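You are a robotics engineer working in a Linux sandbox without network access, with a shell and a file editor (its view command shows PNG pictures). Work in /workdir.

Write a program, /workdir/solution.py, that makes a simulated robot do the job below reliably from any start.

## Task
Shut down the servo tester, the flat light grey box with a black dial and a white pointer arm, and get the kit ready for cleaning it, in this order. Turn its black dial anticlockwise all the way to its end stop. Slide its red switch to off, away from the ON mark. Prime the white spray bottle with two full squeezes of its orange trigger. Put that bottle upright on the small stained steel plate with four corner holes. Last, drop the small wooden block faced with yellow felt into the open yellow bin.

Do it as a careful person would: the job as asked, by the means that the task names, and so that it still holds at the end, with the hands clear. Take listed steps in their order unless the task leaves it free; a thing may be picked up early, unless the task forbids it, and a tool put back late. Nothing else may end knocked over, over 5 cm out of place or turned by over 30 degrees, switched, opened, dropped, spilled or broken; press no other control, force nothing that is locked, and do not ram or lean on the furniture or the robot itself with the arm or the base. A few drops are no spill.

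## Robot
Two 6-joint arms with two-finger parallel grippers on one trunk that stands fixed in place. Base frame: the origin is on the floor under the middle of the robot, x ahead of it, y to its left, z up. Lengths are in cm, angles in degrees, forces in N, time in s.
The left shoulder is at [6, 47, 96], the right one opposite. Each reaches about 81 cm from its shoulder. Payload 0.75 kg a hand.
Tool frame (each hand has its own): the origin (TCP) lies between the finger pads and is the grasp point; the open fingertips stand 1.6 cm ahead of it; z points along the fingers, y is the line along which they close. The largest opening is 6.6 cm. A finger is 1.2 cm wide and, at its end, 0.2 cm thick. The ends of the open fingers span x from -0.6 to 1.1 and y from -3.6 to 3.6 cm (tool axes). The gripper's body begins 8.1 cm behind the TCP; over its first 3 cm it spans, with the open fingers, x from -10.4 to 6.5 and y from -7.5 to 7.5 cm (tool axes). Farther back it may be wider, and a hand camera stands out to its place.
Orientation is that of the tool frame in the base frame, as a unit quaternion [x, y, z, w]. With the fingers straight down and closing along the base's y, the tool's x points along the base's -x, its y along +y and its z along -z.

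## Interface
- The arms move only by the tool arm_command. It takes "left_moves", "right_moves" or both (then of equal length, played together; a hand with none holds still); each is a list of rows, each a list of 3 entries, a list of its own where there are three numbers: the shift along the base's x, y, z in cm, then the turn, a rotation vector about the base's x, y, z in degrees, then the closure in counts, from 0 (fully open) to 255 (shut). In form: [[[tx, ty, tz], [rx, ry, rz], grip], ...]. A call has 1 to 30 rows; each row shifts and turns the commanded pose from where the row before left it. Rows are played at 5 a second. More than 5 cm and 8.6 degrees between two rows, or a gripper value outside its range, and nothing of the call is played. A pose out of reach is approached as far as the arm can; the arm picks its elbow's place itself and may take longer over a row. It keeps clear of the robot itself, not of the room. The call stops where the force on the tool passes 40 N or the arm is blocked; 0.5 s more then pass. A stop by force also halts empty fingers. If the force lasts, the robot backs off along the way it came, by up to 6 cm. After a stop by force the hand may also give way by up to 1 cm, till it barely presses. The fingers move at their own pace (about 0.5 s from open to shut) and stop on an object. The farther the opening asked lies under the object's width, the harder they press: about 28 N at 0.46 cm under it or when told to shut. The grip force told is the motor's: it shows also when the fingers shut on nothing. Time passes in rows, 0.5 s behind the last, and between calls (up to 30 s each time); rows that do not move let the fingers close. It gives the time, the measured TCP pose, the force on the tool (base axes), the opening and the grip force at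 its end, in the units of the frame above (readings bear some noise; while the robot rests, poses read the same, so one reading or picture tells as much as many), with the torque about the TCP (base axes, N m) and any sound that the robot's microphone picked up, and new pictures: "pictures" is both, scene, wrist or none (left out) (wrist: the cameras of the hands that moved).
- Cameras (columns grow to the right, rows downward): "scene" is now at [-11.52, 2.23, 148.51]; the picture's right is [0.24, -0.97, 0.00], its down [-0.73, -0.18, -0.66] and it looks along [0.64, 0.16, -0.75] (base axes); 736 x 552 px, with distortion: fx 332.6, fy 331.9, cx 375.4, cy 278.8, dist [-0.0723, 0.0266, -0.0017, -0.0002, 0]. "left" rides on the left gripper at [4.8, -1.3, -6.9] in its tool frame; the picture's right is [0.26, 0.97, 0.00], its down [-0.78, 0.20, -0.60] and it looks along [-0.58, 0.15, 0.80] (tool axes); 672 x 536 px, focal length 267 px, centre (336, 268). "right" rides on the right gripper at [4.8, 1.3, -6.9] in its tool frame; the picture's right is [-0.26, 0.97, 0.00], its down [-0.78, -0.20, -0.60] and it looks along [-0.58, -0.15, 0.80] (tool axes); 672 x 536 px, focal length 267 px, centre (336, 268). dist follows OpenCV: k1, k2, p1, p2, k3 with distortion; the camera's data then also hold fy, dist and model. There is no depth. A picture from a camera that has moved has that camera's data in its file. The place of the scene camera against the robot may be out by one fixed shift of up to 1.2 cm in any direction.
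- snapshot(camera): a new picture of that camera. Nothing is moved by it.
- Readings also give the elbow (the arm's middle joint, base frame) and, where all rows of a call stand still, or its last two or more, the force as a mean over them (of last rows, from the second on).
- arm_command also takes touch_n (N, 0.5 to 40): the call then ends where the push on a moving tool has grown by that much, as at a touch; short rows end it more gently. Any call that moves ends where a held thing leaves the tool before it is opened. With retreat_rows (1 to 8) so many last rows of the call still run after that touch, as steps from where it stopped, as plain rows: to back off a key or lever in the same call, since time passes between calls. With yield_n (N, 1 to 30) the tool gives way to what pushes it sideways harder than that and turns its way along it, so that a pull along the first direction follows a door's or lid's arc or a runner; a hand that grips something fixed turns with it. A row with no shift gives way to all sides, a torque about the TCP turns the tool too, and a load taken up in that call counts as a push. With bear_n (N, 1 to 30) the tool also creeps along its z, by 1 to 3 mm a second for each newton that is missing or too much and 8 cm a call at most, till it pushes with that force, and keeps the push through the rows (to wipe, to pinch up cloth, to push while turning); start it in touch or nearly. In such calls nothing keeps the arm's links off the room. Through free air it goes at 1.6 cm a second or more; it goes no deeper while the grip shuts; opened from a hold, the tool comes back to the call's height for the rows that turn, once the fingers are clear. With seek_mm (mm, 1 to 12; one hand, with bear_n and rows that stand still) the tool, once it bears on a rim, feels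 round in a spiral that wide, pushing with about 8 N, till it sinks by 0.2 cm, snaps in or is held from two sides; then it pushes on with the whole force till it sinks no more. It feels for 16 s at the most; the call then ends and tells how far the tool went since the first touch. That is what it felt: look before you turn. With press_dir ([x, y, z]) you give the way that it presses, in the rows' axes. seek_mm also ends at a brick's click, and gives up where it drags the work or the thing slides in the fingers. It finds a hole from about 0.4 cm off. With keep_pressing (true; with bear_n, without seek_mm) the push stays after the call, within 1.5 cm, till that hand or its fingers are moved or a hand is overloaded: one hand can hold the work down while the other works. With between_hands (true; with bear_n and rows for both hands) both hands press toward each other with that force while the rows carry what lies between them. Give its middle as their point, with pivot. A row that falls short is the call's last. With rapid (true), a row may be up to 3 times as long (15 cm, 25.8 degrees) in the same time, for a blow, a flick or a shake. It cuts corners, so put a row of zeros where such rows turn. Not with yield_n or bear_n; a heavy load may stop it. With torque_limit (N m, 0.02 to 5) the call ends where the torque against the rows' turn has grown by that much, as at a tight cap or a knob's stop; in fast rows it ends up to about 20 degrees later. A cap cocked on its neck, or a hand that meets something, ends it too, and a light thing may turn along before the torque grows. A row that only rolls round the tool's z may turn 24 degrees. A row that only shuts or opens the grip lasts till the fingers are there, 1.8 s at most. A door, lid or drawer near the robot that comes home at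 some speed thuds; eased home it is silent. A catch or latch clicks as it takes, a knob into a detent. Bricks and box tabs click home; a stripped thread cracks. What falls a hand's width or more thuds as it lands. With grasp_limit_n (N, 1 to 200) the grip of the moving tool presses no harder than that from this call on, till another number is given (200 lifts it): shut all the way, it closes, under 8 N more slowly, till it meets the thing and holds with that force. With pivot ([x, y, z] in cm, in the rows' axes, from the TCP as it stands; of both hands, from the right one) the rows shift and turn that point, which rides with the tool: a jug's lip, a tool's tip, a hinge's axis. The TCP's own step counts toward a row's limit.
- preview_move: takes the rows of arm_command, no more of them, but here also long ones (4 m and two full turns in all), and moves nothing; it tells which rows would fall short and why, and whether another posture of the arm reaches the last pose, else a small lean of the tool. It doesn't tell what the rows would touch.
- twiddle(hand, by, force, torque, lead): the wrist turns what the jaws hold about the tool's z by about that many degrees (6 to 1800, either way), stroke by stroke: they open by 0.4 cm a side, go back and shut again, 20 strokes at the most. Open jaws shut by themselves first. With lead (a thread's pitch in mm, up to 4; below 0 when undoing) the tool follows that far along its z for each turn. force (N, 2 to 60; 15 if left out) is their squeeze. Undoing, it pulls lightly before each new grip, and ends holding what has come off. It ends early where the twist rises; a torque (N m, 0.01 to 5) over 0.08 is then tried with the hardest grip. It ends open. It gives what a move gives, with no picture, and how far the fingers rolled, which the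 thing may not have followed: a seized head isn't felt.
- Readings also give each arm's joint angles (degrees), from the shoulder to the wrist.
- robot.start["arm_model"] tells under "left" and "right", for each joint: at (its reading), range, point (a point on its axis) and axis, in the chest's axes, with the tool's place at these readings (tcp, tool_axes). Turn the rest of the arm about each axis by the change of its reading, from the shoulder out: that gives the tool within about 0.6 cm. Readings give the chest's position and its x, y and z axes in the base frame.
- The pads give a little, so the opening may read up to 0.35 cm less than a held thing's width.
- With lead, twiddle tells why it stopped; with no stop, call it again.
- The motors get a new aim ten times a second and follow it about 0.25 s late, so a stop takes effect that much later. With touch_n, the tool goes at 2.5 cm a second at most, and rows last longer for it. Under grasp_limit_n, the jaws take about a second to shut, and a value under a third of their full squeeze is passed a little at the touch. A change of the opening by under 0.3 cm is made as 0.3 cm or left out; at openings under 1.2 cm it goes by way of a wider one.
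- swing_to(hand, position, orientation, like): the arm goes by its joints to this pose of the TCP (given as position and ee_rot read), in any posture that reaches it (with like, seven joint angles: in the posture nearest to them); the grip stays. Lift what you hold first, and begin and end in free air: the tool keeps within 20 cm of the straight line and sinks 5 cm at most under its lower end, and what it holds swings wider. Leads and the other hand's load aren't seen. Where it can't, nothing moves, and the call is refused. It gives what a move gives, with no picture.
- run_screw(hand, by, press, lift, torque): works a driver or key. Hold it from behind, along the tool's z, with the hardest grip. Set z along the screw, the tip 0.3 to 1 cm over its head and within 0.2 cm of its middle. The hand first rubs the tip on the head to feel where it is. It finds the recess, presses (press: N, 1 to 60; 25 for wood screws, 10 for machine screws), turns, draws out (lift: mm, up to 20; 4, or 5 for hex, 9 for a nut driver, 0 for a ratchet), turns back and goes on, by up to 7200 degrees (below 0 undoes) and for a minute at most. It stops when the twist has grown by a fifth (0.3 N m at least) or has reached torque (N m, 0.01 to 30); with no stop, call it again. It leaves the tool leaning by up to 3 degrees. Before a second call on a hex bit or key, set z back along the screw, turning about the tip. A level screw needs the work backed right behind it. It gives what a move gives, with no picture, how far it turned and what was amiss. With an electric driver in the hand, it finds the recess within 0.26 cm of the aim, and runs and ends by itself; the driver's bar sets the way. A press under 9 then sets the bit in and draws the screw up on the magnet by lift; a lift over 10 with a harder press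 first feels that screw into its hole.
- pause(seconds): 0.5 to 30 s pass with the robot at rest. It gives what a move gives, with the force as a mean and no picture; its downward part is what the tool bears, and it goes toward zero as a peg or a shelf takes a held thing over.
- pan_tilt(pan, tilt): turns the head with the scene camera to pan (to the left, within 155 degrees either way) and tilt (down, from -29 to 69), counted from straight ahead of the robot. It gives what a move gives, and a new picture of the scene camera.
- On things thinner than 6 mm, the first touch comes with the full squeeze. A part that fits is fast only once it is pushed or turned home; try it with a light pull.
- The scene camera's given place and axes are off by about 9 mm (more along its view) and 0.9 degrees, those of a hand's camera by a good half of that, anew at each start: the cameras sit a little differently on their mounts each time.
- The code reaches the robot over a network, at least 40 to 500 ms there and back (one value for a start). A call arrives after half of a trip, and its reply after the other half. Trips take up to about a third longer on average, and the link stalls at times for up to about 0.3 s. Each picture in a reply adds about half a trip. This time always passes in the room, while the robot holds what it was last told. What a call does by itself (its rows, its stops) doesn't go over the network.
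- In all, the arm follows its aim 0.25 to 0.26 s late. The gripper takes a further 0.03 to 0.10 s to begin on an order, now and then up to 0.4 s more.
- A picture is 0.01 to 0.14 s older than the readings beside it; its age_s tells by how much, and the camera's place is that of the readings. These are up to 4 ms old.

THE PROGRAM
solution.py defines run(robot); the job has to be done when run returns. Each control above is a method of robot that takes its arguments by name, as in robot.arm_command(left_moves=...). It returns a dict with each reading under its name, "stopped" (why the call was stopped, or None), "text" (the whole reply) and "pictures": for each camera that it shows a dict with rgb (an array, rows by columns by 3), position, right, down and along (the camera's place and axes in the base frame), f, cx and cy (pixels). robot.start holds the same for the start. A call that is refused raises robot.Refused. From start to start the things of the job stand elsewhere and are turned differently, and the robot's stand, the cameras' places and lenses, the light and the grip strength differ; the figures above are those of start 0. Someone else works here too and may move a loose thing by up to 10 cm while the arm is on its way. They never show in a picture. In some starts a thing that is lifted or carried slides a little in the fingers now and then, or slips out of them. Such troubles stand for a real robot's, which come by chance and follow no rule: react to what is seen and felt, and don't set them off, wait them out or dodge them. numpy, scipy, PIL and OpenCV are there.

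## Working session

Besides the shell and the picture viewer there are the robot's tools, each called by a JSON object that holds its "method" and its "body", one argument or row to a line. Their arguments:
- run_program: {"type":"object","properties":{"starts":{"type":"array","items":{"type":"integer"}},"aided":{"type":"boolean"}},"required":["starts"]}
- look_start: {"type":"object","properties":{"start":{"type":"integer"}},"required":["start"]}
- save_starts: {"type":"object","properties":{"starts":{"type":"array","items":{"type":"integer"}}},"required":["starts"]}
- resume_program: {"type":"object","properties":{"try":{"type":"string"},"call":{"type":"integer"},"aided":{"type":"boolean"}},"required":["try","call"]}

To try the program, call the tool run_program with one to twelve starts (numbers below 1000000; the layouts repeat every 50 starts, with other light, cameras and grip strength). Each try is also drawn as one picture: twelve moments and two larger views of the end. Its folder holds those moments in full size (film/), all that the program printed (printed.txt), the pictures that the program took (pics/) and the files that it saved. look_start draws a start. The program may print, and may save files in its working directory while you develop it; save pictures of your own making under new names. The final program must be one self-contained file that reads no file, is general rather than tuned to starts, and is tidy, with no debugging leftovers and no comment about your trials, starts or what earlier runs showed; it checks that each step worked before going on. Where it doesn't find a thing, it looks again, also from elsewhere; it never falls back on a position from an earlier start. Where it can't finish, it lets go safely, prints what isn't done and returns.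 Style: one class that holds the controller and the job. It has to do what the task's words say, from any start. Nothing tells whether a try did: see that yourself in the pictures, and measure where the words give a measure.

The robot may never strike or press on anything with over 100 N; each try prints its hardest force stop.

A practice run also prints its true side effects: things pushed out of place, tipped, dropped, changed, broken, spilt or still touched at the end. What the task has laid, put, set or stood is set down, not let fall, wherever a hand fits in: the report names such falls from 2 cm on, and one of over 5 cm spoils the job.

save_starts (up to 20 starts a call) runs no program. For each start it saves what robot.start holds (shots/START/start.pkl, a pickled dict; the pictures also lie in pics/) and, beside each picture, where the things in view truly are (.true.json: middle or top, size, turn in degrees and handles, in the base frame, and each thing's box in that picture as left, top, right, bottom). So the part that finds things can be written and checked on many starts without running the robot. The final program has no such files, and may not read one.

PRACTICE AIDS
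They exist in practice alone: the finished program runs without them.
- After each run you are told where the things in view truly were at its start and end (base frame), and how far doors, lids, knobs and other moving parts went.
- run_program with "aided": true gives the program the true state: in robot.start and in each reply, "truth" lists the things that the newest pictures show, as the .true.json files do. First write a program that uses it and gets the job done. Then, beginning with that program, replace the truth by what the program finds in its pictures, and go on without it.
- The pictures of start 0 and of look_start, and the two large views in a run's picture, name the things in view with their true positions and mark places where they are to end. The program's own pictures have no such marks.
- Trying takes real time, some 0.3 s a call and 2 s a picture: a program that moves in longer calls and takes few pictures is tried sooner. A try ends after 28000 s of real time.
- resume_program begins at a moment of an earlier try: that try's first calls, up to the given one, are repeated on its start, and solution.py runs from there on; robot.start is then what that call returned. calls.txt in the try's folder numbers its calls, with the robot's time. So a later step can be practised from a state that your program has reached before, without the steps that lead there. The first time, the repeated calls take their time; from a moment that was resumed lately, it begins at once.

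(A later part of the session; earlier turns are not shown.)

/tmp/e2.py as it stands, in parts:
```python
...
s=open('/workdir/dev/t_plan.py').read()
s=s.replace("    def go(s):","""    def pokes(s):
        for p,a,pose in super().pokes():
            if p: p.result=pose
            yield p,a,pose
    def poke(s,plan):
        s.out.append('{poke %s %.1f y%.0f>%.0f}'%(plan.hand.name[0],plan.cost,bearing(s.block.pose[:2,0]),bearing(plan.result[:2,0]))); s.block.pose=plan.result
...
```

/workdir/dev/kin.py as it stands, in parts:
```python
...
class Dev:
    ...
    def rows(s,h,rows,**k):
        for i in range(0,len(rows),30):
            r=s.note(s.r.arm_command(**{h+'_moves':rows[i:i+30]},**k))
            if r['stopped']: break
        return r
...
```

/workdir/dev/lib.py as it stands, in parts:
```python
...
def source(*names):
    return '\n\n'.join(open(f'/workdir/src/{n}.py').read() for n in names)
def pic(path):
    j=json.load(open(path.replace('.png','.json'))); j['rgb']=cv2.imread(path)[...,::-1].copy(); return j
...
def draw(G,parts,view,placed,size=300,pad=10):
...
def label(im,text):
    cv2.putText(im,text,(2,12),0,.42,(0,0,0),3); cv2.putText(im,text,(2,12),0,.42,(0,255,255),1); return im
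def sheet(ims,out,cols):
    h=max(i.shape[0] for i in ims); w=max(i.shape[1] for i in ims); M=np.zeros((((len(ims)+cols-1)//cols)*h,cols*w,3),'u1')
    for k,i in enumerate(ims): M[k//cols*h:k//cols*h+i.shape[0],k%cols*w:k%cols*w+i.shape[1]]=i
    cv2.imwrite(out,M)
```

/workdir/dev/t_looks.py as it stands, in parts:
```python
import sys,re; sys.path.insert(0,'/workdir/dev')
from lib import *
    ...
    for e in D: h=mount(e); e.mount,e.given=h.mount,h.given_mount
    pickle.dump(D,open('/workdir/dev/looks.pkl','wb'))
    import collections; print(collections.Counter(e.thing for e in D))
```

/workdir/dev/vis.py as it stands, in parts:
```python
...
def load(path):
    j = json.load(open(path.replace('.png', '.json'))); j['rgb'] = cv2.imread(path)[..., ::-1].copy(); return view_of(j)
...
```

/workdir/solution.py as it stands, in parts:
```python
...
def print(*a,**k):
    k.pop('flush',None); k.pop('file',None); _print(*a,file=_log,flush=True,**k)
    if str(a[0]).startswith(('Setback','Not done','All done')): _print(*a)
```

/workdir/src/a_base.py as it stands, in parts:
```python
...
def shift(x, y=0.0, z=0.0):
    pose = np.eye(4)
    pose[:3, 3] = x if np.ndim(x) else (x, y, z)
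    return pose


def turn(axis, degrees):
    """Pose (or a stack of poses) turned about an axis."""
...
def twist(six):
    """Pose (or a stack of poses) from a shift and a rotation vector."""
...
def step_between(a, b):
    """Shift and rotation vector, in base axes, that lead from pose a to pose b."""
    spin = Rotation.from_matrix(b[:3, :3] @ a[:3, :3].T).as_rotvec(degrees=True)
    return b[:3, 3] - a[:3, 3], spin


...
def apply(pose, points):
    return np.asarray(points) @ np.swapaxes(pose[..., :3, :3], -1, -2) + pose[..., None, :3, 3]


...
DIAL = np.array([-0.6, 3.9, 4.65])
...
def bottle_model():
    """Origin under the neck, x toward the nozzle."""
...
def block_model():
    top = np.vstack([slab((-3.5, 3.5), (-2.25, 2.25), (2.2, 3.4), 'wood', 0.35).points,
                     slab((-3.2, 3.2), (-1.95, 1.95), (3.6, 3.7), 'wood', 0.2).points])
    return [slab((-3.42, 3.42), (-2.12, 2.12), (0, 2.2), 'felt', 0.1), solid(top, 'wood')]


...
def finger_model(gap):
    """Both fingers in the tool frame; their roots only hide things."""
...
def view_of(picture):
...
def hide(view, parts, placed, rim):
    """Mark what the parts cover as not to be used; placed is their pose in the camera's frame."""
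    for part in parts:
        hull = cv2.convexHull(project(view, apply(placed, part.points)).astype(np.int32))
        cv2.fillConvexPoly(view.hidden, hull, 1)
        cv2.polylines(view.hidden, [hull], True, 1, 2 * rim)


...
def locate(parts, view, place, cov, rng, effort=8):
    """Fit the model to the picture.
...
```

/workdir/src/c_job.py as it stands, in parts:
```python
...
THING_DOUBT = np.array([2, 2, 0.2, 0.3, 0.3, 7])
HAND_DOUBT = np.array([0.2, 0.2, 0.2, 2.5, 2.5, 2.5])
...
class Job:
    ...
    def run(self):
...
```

```bash
cd /workdir && cat > dev/t_fit.py <<'E'
import sys; sys.path.insert(0,'/workdir/dev')
from lib import *
exec(source('a_base','b_arm','c_job')+'\n'+source('d_steps'))
G=globals()
name=sys.argv[1]; exec(sys.argv[2] if len(sys.argv)>2 else '')
D=[e for e in pickle.load(open('/workdir/dev/looks.pkl','rb')) if e.thing==name]
parts=dict(bottle=bottle_model,block=block_model,tester=tester_model,bin=bin_model)[name]()
POINT=dict(bottle=(0,0,15),block=(0,0,2.7),tester=DIAL,bin=(0,0,5))[name]
rng=np.random.default_rng(0); ims=[]; bad=0; S=[]; t0=time.time(); seen=set(); rows=[]
for e in D:
    v=view_of(pic(e.pic)); key=(e.run,tuple((v.pose[:3,3]/2.5).round()))
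    if key in seen: continue
    seen.add(key)
    pose=v.pose@inv(e.given); hide(v,finger_model(6.6),inv(e.mount),7); fits=[]
    for k in range(4):
        T=shift(*rng.normal(0,1.3,2))@e.T@turn('z',rng.normal(0,4))
        place=lambda s:inv(pose@twist(s[...,6:])@e.mount)@T@twist(s[...,:6])
        f=locate(parts,v,place,np.diag(np.r_[THING_DOUBT,HAND_DOUBT]**2),rng,globals().get('EFFORT',12)); f.placed=place(f.state); f.p=apply(f.placed,[POINT])[0]; fits.append(f)
    b=max(fits,key=lambda f:f.score); off=[norm(f.p-b.p) for f in fits]; bad+=sum(o>.6 for o in off); S.append(b.score)
    if max(off)>.6: rows.append('%s %s'%(e.pic[17:].replace('/pics/',' ')[:-4],' '.join('%.2f/%.1f'%(f.score,o) for f,o in zip(fits,off))))
    ims.append((b.score,label(draw(G,parts,v,b.placed,220,20),'%s %.2f'%(e.pic[18:].replace('/pics/',' ')[:-4],b.score))))
print('\n'.join(rows)); print(name,len(S),'bad',bad,'scores',np.percentile(S,[0,10,50,90]),'%.0fs'%(time.time()-t0))
sheet([i for s,i in sorted(ims,key=lambda a:a[0])[:18]],f'/workdir/fit_{name}.png',6)
E
export OMP_NUM_THREADS=1; (python dev/t_fit.py block | tail -8; python dev/t_fit.py block "CONTRAST.update(wood=(3,-3.2,-.2),felt=(-1,3.3,-2.6))") > /tmp/p0 & (python dev/t_fit.py bottle; python dev/t_fit.py tester) > /tmp/p1; wait; cat /tmp/p0 /tmp/p1
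```

```text
_start16 164_left 0.38/0.2 0.43/0.0 0.30/1.5 0.29/2.1
_start16 289_left 0.39/0.5 0.44/0.1 0.37/0.8 0.44/0.0
_start16 173_left 0.24/1.0 0.25/0.0 0.24/0.4 0.24/0.4
_start24 214_left 0.35/0.9 0.38/0.0 0.34/1.1 0.33/2.5
_start24 227_left 0.32/0.2 0.29/0.6 0.33/0.0 0.32/0.2
block 20 bad 8 scores [0.25 0.33 0.44 0.61] 11s
_start16 164_left 0.21/0.3 0.23/0.0 0.20/0.5 0.20/0.8
_start16 252_left 0.27/0.3 0.29/0.0 0.21/2.2 0.30/0.0
_start16 269_left 0.23/0.7 0.22/0.1 0.22/0.1 0.24/0.0
_start16 289_left 0.25/0.1 0.25/1.1 0.25/0.0 0.25/0.4
_start16 173_left 0.17/2.4 0.20/0.0 0.18/0.6 0.18/0.8
_start24 378_left 0.28/0.0 0.24/1.7 0.24/0.2 0.24/2.5
_start24 392_left 0.26/0.2 0.26/0.0 0.27/0.0 0.24/0.6
block 20 bad 9 scores [0.17 0.2  0.27 0.39] 11s
_start16 204_left 0.40/0.7 0.40/0.8 0.41/1.1 0.41/0.0
_start16 313_left 0.53/0.6 0.53/0.6 0.53/0.6 0.54/0.0
_start16 351_left 0.31/1.1 0.30/1.2 0.38/0.0 0.22/2.1
_start9 139_left 0.52/0.1 0.48/1.2 0.51/1.4 0.53/0.0
_start16 198_left 0.32/1.1 0.40/0.4 0.41/0.0 0.40/0.2
_start16 266_left 0.38/0.0 0.32/0.5 0.36/0.6 0.31/1.2
_start16 283_left 0.21/6.6 0.22/0.6 0.26/1.2 0.26/0.0
_start22 235_right 0.53/0.6 0.51/0.5 0.53/0.6 0.53/0.0
_start22 273_left 0.52/0.1 0.53/0.0 0.48/0.8 0.52/0.1
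_start5 257_left 0.44/1.0 0.45/0.1 0.45/0.1 0.45/0.0
_start9 149_left 0.42/0.3 0.43/0.0 0.40/0.9 0.43/0.1
bottle 38 bad 19 scores [0.26 0.41 0.54 0.61] 32s
_start22 038_right 0.04/1.4 0.05/0.0 0.05/2.3 0.05/1.5
_start22 063_right 0.05/3.8 0.05/3.1 0.06/0.0 0.05/3.4
_start22 089_right 0.06/7.8 0.08/1.2 0.07/0.6 0.08/0.0
tester 26 bad 8 scores [0.05 0.19 0.49 0.54] 20s
```

View /workdir/fit_block.png

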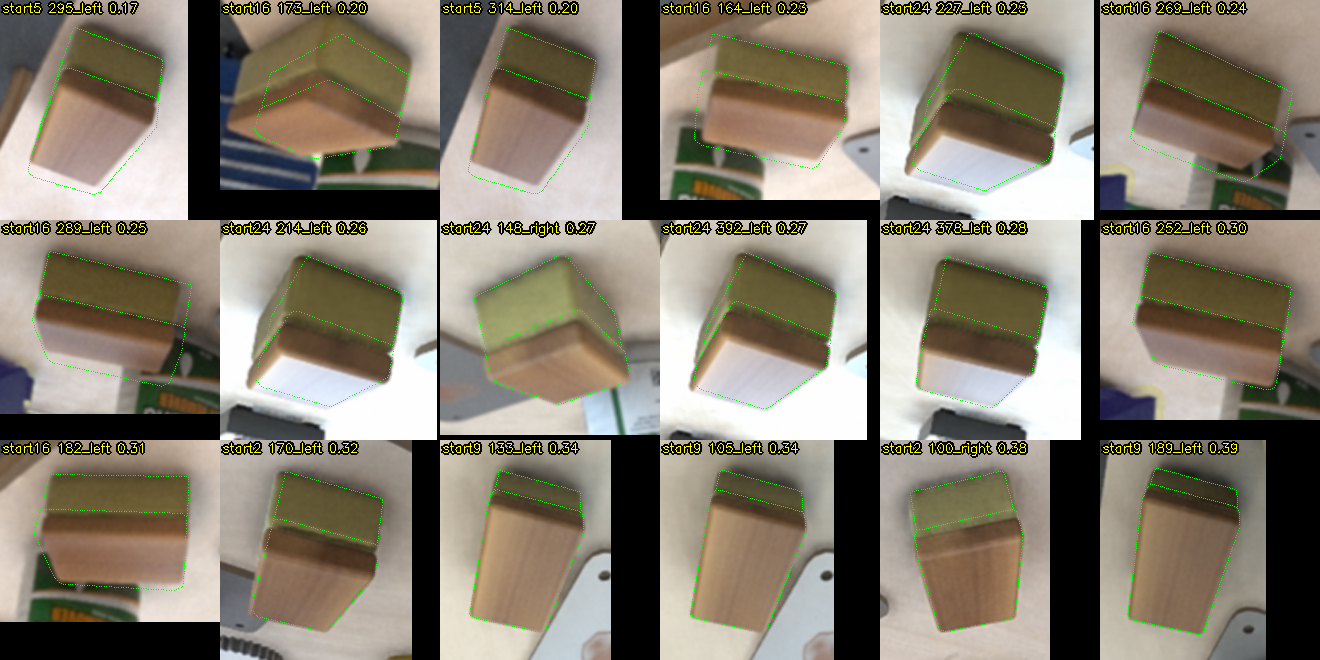

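```bash
cd /workdir && cat > /tmp/t1.py <<'E'
import sys; sys.path.insert(0,'/workdir/dev')
from lib import *
exec(source('a_base','b_arm','c_job')+'\n'+source('d_steps'))
G=globals(); rng=np.random.default_rng(0); ims=[]
D=pickle.load(open('/workdir/dev/looks.pkl','rb'))
for key,parts in (('029_start16/pics/173_left',block_model()),('029_start24/pics/214_left',block_model()),('029_start16/pics/283_left',bottle_model())):
    e=[e for e in D if key in e.pic][0]; v=view_of(pic(e.pic)); pose=v.pose@inv(e.given); hide(v,finger_model(6.6),inv(e.mount),7)
    place=lambda s:inv(pose@twist(s)@e.mount)@e.T
    f=locate(parts,v,place,np.diag([1,1,1,4,4,4])**2,rng,40); print(f.score,f.state, step_between(e.given,e.mount))
    ims+=[draw(G,parts,v,place(np.zeros(6)),420,60),draw(G,parts,v,place(f.state),420,60)]
sheet(ims,'m.png',4)
E
rm -f m.png; python /tmp/t1.py
```

```text
0.47532019265673153 [ 0.78 -0.5   2.22 -2.36  4.92 -0.88] (array([-0.02, -0.19, -0.44]), array([-0.12, -0.13,  0.18]))
0.46618493274781764 [ 0.69 -0.78  0.87 -0.94  1.47  1.12] (array([-0.27, -0.14,  0.09]), array([-0.2 , -0.15,  0.16]))
0.46281838766392547 [ 1.36 -2.24  0.27  6.18  3.55  1.64] (array([-0.02, -0.19, -0.44]), array([-0.12, -0.13,  0.18]))
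```

View /workdir/m.png

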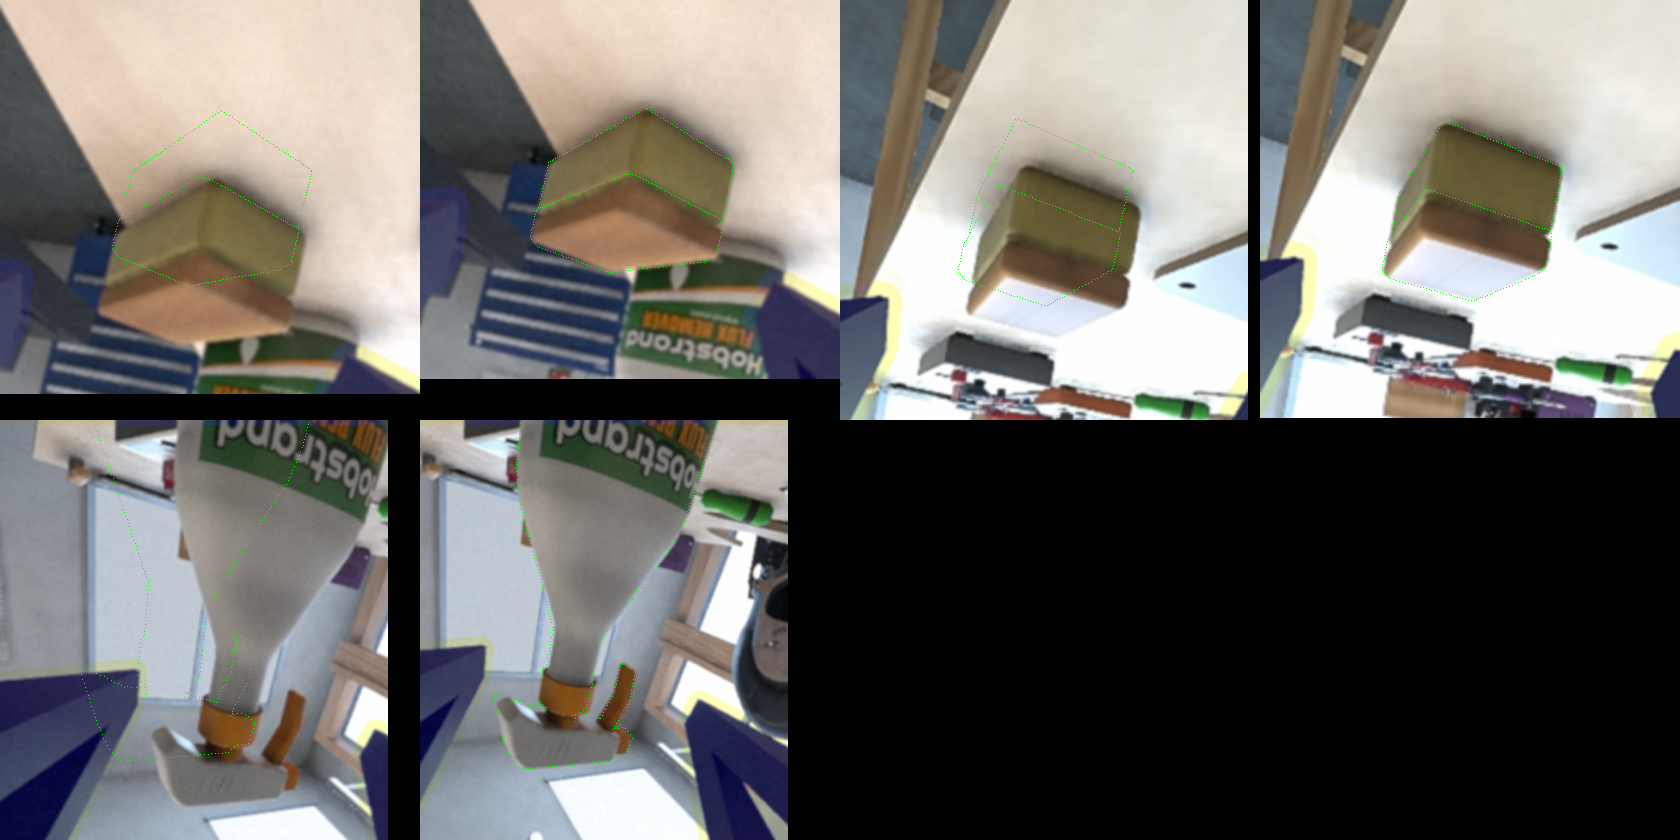

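```bash
cd /workdir && cat > /tmp/t1.py <<'E'
import sys; sys.path.insert(0,'/workdir/dev')
from lib import *
exec(source('a_base','b_arm','c_job')+'\n'+source('d_steps'))
np.set_printoptions(precision=1)
G=globals(); rng=np.random.default_rng(0); ims=[]
D=pickle.load(open('/workdir/dev/looks.pkl','rb')); seen=set()
for e in D:
    if '029' not in e.run and not e.run.endswith('start2'): continue
    parts=dict(bottle=bottle_model,block=block_model,tester=tester_model)[e.thing]()
    v=view_of(pic(e.pic)); key=(e.run,tuple((v.pose[:3,3]/4).round()))
    if key in seen: continue
    seen.add(key); pose=v.pose@inv(e.given); hide(v,finger_model(6.6),inv(e.mount),7)
    place=lambda s:inv(pose@twist(s)@e.mount)@e.T
    f=locate(parts,v,place,np.diag([1.2,1.2,1.2,4,4,4])**2,rng,30)
    if f.score>.3: print(e.run[-7:],e.hand[0],e.thing[:4],'%.2f'%f.score,'base',pose[:3,:3]@f.state[:3],'tool',f.state[:3],f.state[3:],'sd %.1f'%np.sqrt(np.diag(f.cov))[3:].max())
E
OMP_NUM_THREADS=1 python /tmp/t1.py | sed 's/  */ /g; s/\[ /[/g; s/start//'
```

```text
_2 r test 0.52 base [-0. 0. -0.] tool [0. 0. 0.] [0.6 0.6 -4.7] sd 1.1
_2 r test 0.49 base [0.3 0.4 -0. ] tool [-0.2 0.4 0.2] [1.6 0.5 -3.2] sd 1.2
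_2 r bott 0.66 base [-0.1 0.9 -0.5] tool [0.5 0.8 0.4] [0.1 1.2 -4.3] sd 1.9
_2 r bloc 0.60 base [-0.1 -0.4 -0.6] tool [0.7 -0. 0.2] [-1.1 1.2 -4.3] sd 1.5
_2 r bott 0.62 base [-0.2 0.3 -0.3] tool [0.2 0.3 0.2] [-1.5 0.9 -4. ] sd 1.8
_2 l bloc 0.64 base [-0.3 0.1 -1.1] tool [1. 0.2 0.6] [0.6 1.5 0.5] sd 1.5
16 r test 0.69 base [-0.1 -0.3 0.2] tool [0.1 -0.2 -0.3] [-1. -0.7 -2.5] sd 0.6
16 r test 0.53 base [-0.3 -0.2 0.2] tool [0.2 -0.1 -0.4] [-1.4 -0.4 -3.4] sd 0.9
16 r test 0.52 base [-0.1 -0.1 0.2] tool [-0. 0.1 -0.3] [0.4 -1.2 -3.8] sd 0.8
16 r bott 0.53 base [0.5 -0.3 0.2] tool [-0.2 -0.5 -0.3] [-0.3 -1.2 -3.1] sd 2.0
16 r bott 0.54 base [-0.6 -0.2 0.2] tool [-0.1 0.4 -0.5] [0.9 -1.2 -2.3] sd 1.9
16 l bloc 0.48 base [-1. -1.1 -2. ] tool [0.8 -0.5 2.3] [-2.3 4.7 -0.7] sd 1.5
16 l bloc 0.47 base [-1. -1.1 -2. ] tool [0.8 -0.5 2.3] [-2.2 4.7 -0.9] sd 1.6
16 l bott 0.40 base [-2.6 -2.7 -0.2] tool [0.2 -3.8 0.1] [5.3 2.3 2.6] sd 2.6
16 l bott 0.41 base [-2.6 -2.7 -0.2] tool [0.2 -3.7 0.1] [5.4 2.4 2.6] sd 2.5
16 l bott 0.51 base [-2.8 -1.7 1.8] tool [-1.7 -2.9 -1.6] [2.8 -3.4 0. ] sd 1.7
16 l bott 0.48 base [-2.1 -1.3 -1.5] tool [1.5 -2.4 0.2] [5.3 3.1 1.7] sd 1.8
22 r test 0.43 base [-0.7 0.5 -0. ] tool [0.7 0.2 -0.5] [-3.1 1.7 4. ] sd 1.1
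22 r bott 0.62 base [0.3 -1.9 0.2] tool [-0.2 -1.9 -0.1] [3.6 -1. 4. ] sd 2.3
22 l bott 0.60 base [-0.4 -1.3 -0.1] tool [0.1 -1.3 -0.2] [2.5 -1.6 -2.2] sd 1.6
22 r bott 0.55 base [0.6 -1. 0.3] tool [-0.2 -0.7 -0.9] [1.7 -1.4 2.8] sd 2.6
22 r bott 0.56 base [-0. -2.2 -0.2] tool [0.3 -2.2 -0. ] [2.1 -0.7 3.1] sd 2.3
22 l bott 0.53 base [-0.4 -0.3 -0.4] tool [0.4 -0.4 0.3] [-0.3 0.9 -2.5] sd 1.6
22 l bloc 0.61 base [-0.1 0.2 -0. ] tool [0.2 -0.1 -0.1] [-1.9 -0.3 -2.1] sd 1.9
22 l bloc 0.61 base [-0.1 0. 0.1] tool [-0. -0.1 -0.1] [-1.9 -0.4 -2.2] sd 1.7
24 r test 0.33 base [-0.2 0.5 0.4] tool [0.1 0.3 -0.6] [-1. -0.6 -1.4] sd 1.5
24 r test 0.33 base [0.2 0.7 0.6] tool [-0.4 0.7 -0.5] [-0.2 -1.1 0.4] sd 1.8
24 r bott 0.54 base [-0.7 0.5 -0.3] tool [0.3 0.6 -0.7] [-2.1 -0.2 -0.9] sd 2.6
24 r bott 0.53 base [-0.7 1.2 -0.4] tool [0.5 1.2 -0.6] [-1.8 -1. -1. ] sd 2.5
24 r bloc 0.44 base [-0.2 -0.3 -0.1] tool [0.3 0.1 -0.2] [0.7 -1. -1.2] sd 1.8
24 l bott 0.58 base [-1.1 -2.1 -0.5] tool [0.5 -2.3 -0.1] [3.8 -2.3 1.1] sd 1.5
24 l bloc 0.47 base [-0.7 -0.5 -1.1] tool [0.7 -0.8 0.9] [-1. 1.3 1.2] sd 1.8
24 l bloc 0.46 base [-0.6 -0.6 -1.1] tool [0.7 -0.7 1. ] [-1.1 0.7 1.5] sd 1.6
24 l bott 0.55 base [-1. -1.8 -0.9] tool [0.9 -1.9 0.6] [2.4 0.5 1.6] sd 1.8
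24 l bloc 0.48 base [-0.6 -0.3 -1.2] tool [0.8 -0.6 0.9] [-0.5 2.2 0.7] sd 2.0
_5 r test 0.48 base [-0.1 -0.1 0.1] tool [0.1 -0.1 -0.2] [-0.3 0.4 -1.4] sd 0.8
_5 r bott 0.59 base [-0. 0.1 -0.3] tool [0.3 0.2 -0. ] [-0.2 -0.7 -1.6] sd 2.5
_5 r test 0.43 base [0. -0.1 0.2] tool [-0.1 -0.1 -0.2] [0.3 0.5 -0.9] sd 1.3
_5 r bott 0.52 base [0.1 -0.1 0.2] tool [-0.2 -0.1 0. ] [-0.4 -0. -1.2] sd 2.6
_5 r bott 0.60 base [0.6 -0.3 -0.6] tool [0.5 -0.4 0.6] [-1.5 -2.6 -1.4] sd 1.5
_5 l bott 0.52 base [1.1 0.9 -0.7] tool [0.6 1.3 0.7] [-4.1 0.3 -5.3] sd 2.4
_5 l bloc 0.53 base [0.1 0.5 0.8] tool [-0.1 0.1 -1. ] [0.9 -2.4 -4.9] sd 1.9
_5 l bloc 0.49 base [-0. 0.5 0.8] tool [-0.2 0. -0.9] [0.6 -2.3 -4.1] sd 2.0
_9 r test 0.51 base [-0.2 -0.3 -0.3] tool [0.3 -0.4 0.2] [-0.9 2.3 3.3] sd 0.9
_9 r test 0.53 base [-0.1 -0.2 -0.2] tool [0.2 -0.2 0.2] [1.5 2.8 6.6] sd 0.9
_9 r bott 0.55 base [0.8 -0.9 1.2] tool [-1.1 -0.9 -0.8] [1.6 -2.6 1.8] sd 2.4
_9 l bloc 0.56 base [0.2 -0. 0.1] tool [-0.1 0.2 -0.1] [-0.1 0.7 2.1] sd 2.0
_9 l bott 0.43 base [-0.2 -0.1 -0.2] tool [0.2 -0.2 -0. ] [1.6 -1.3 2.1] sd 1.7
_9 l bloc 0.63 base [0.2 -0.5 0. ] tool [-0.5 0.2 0.1] [-0.6 -0.2 1.7] sd 2.0
```

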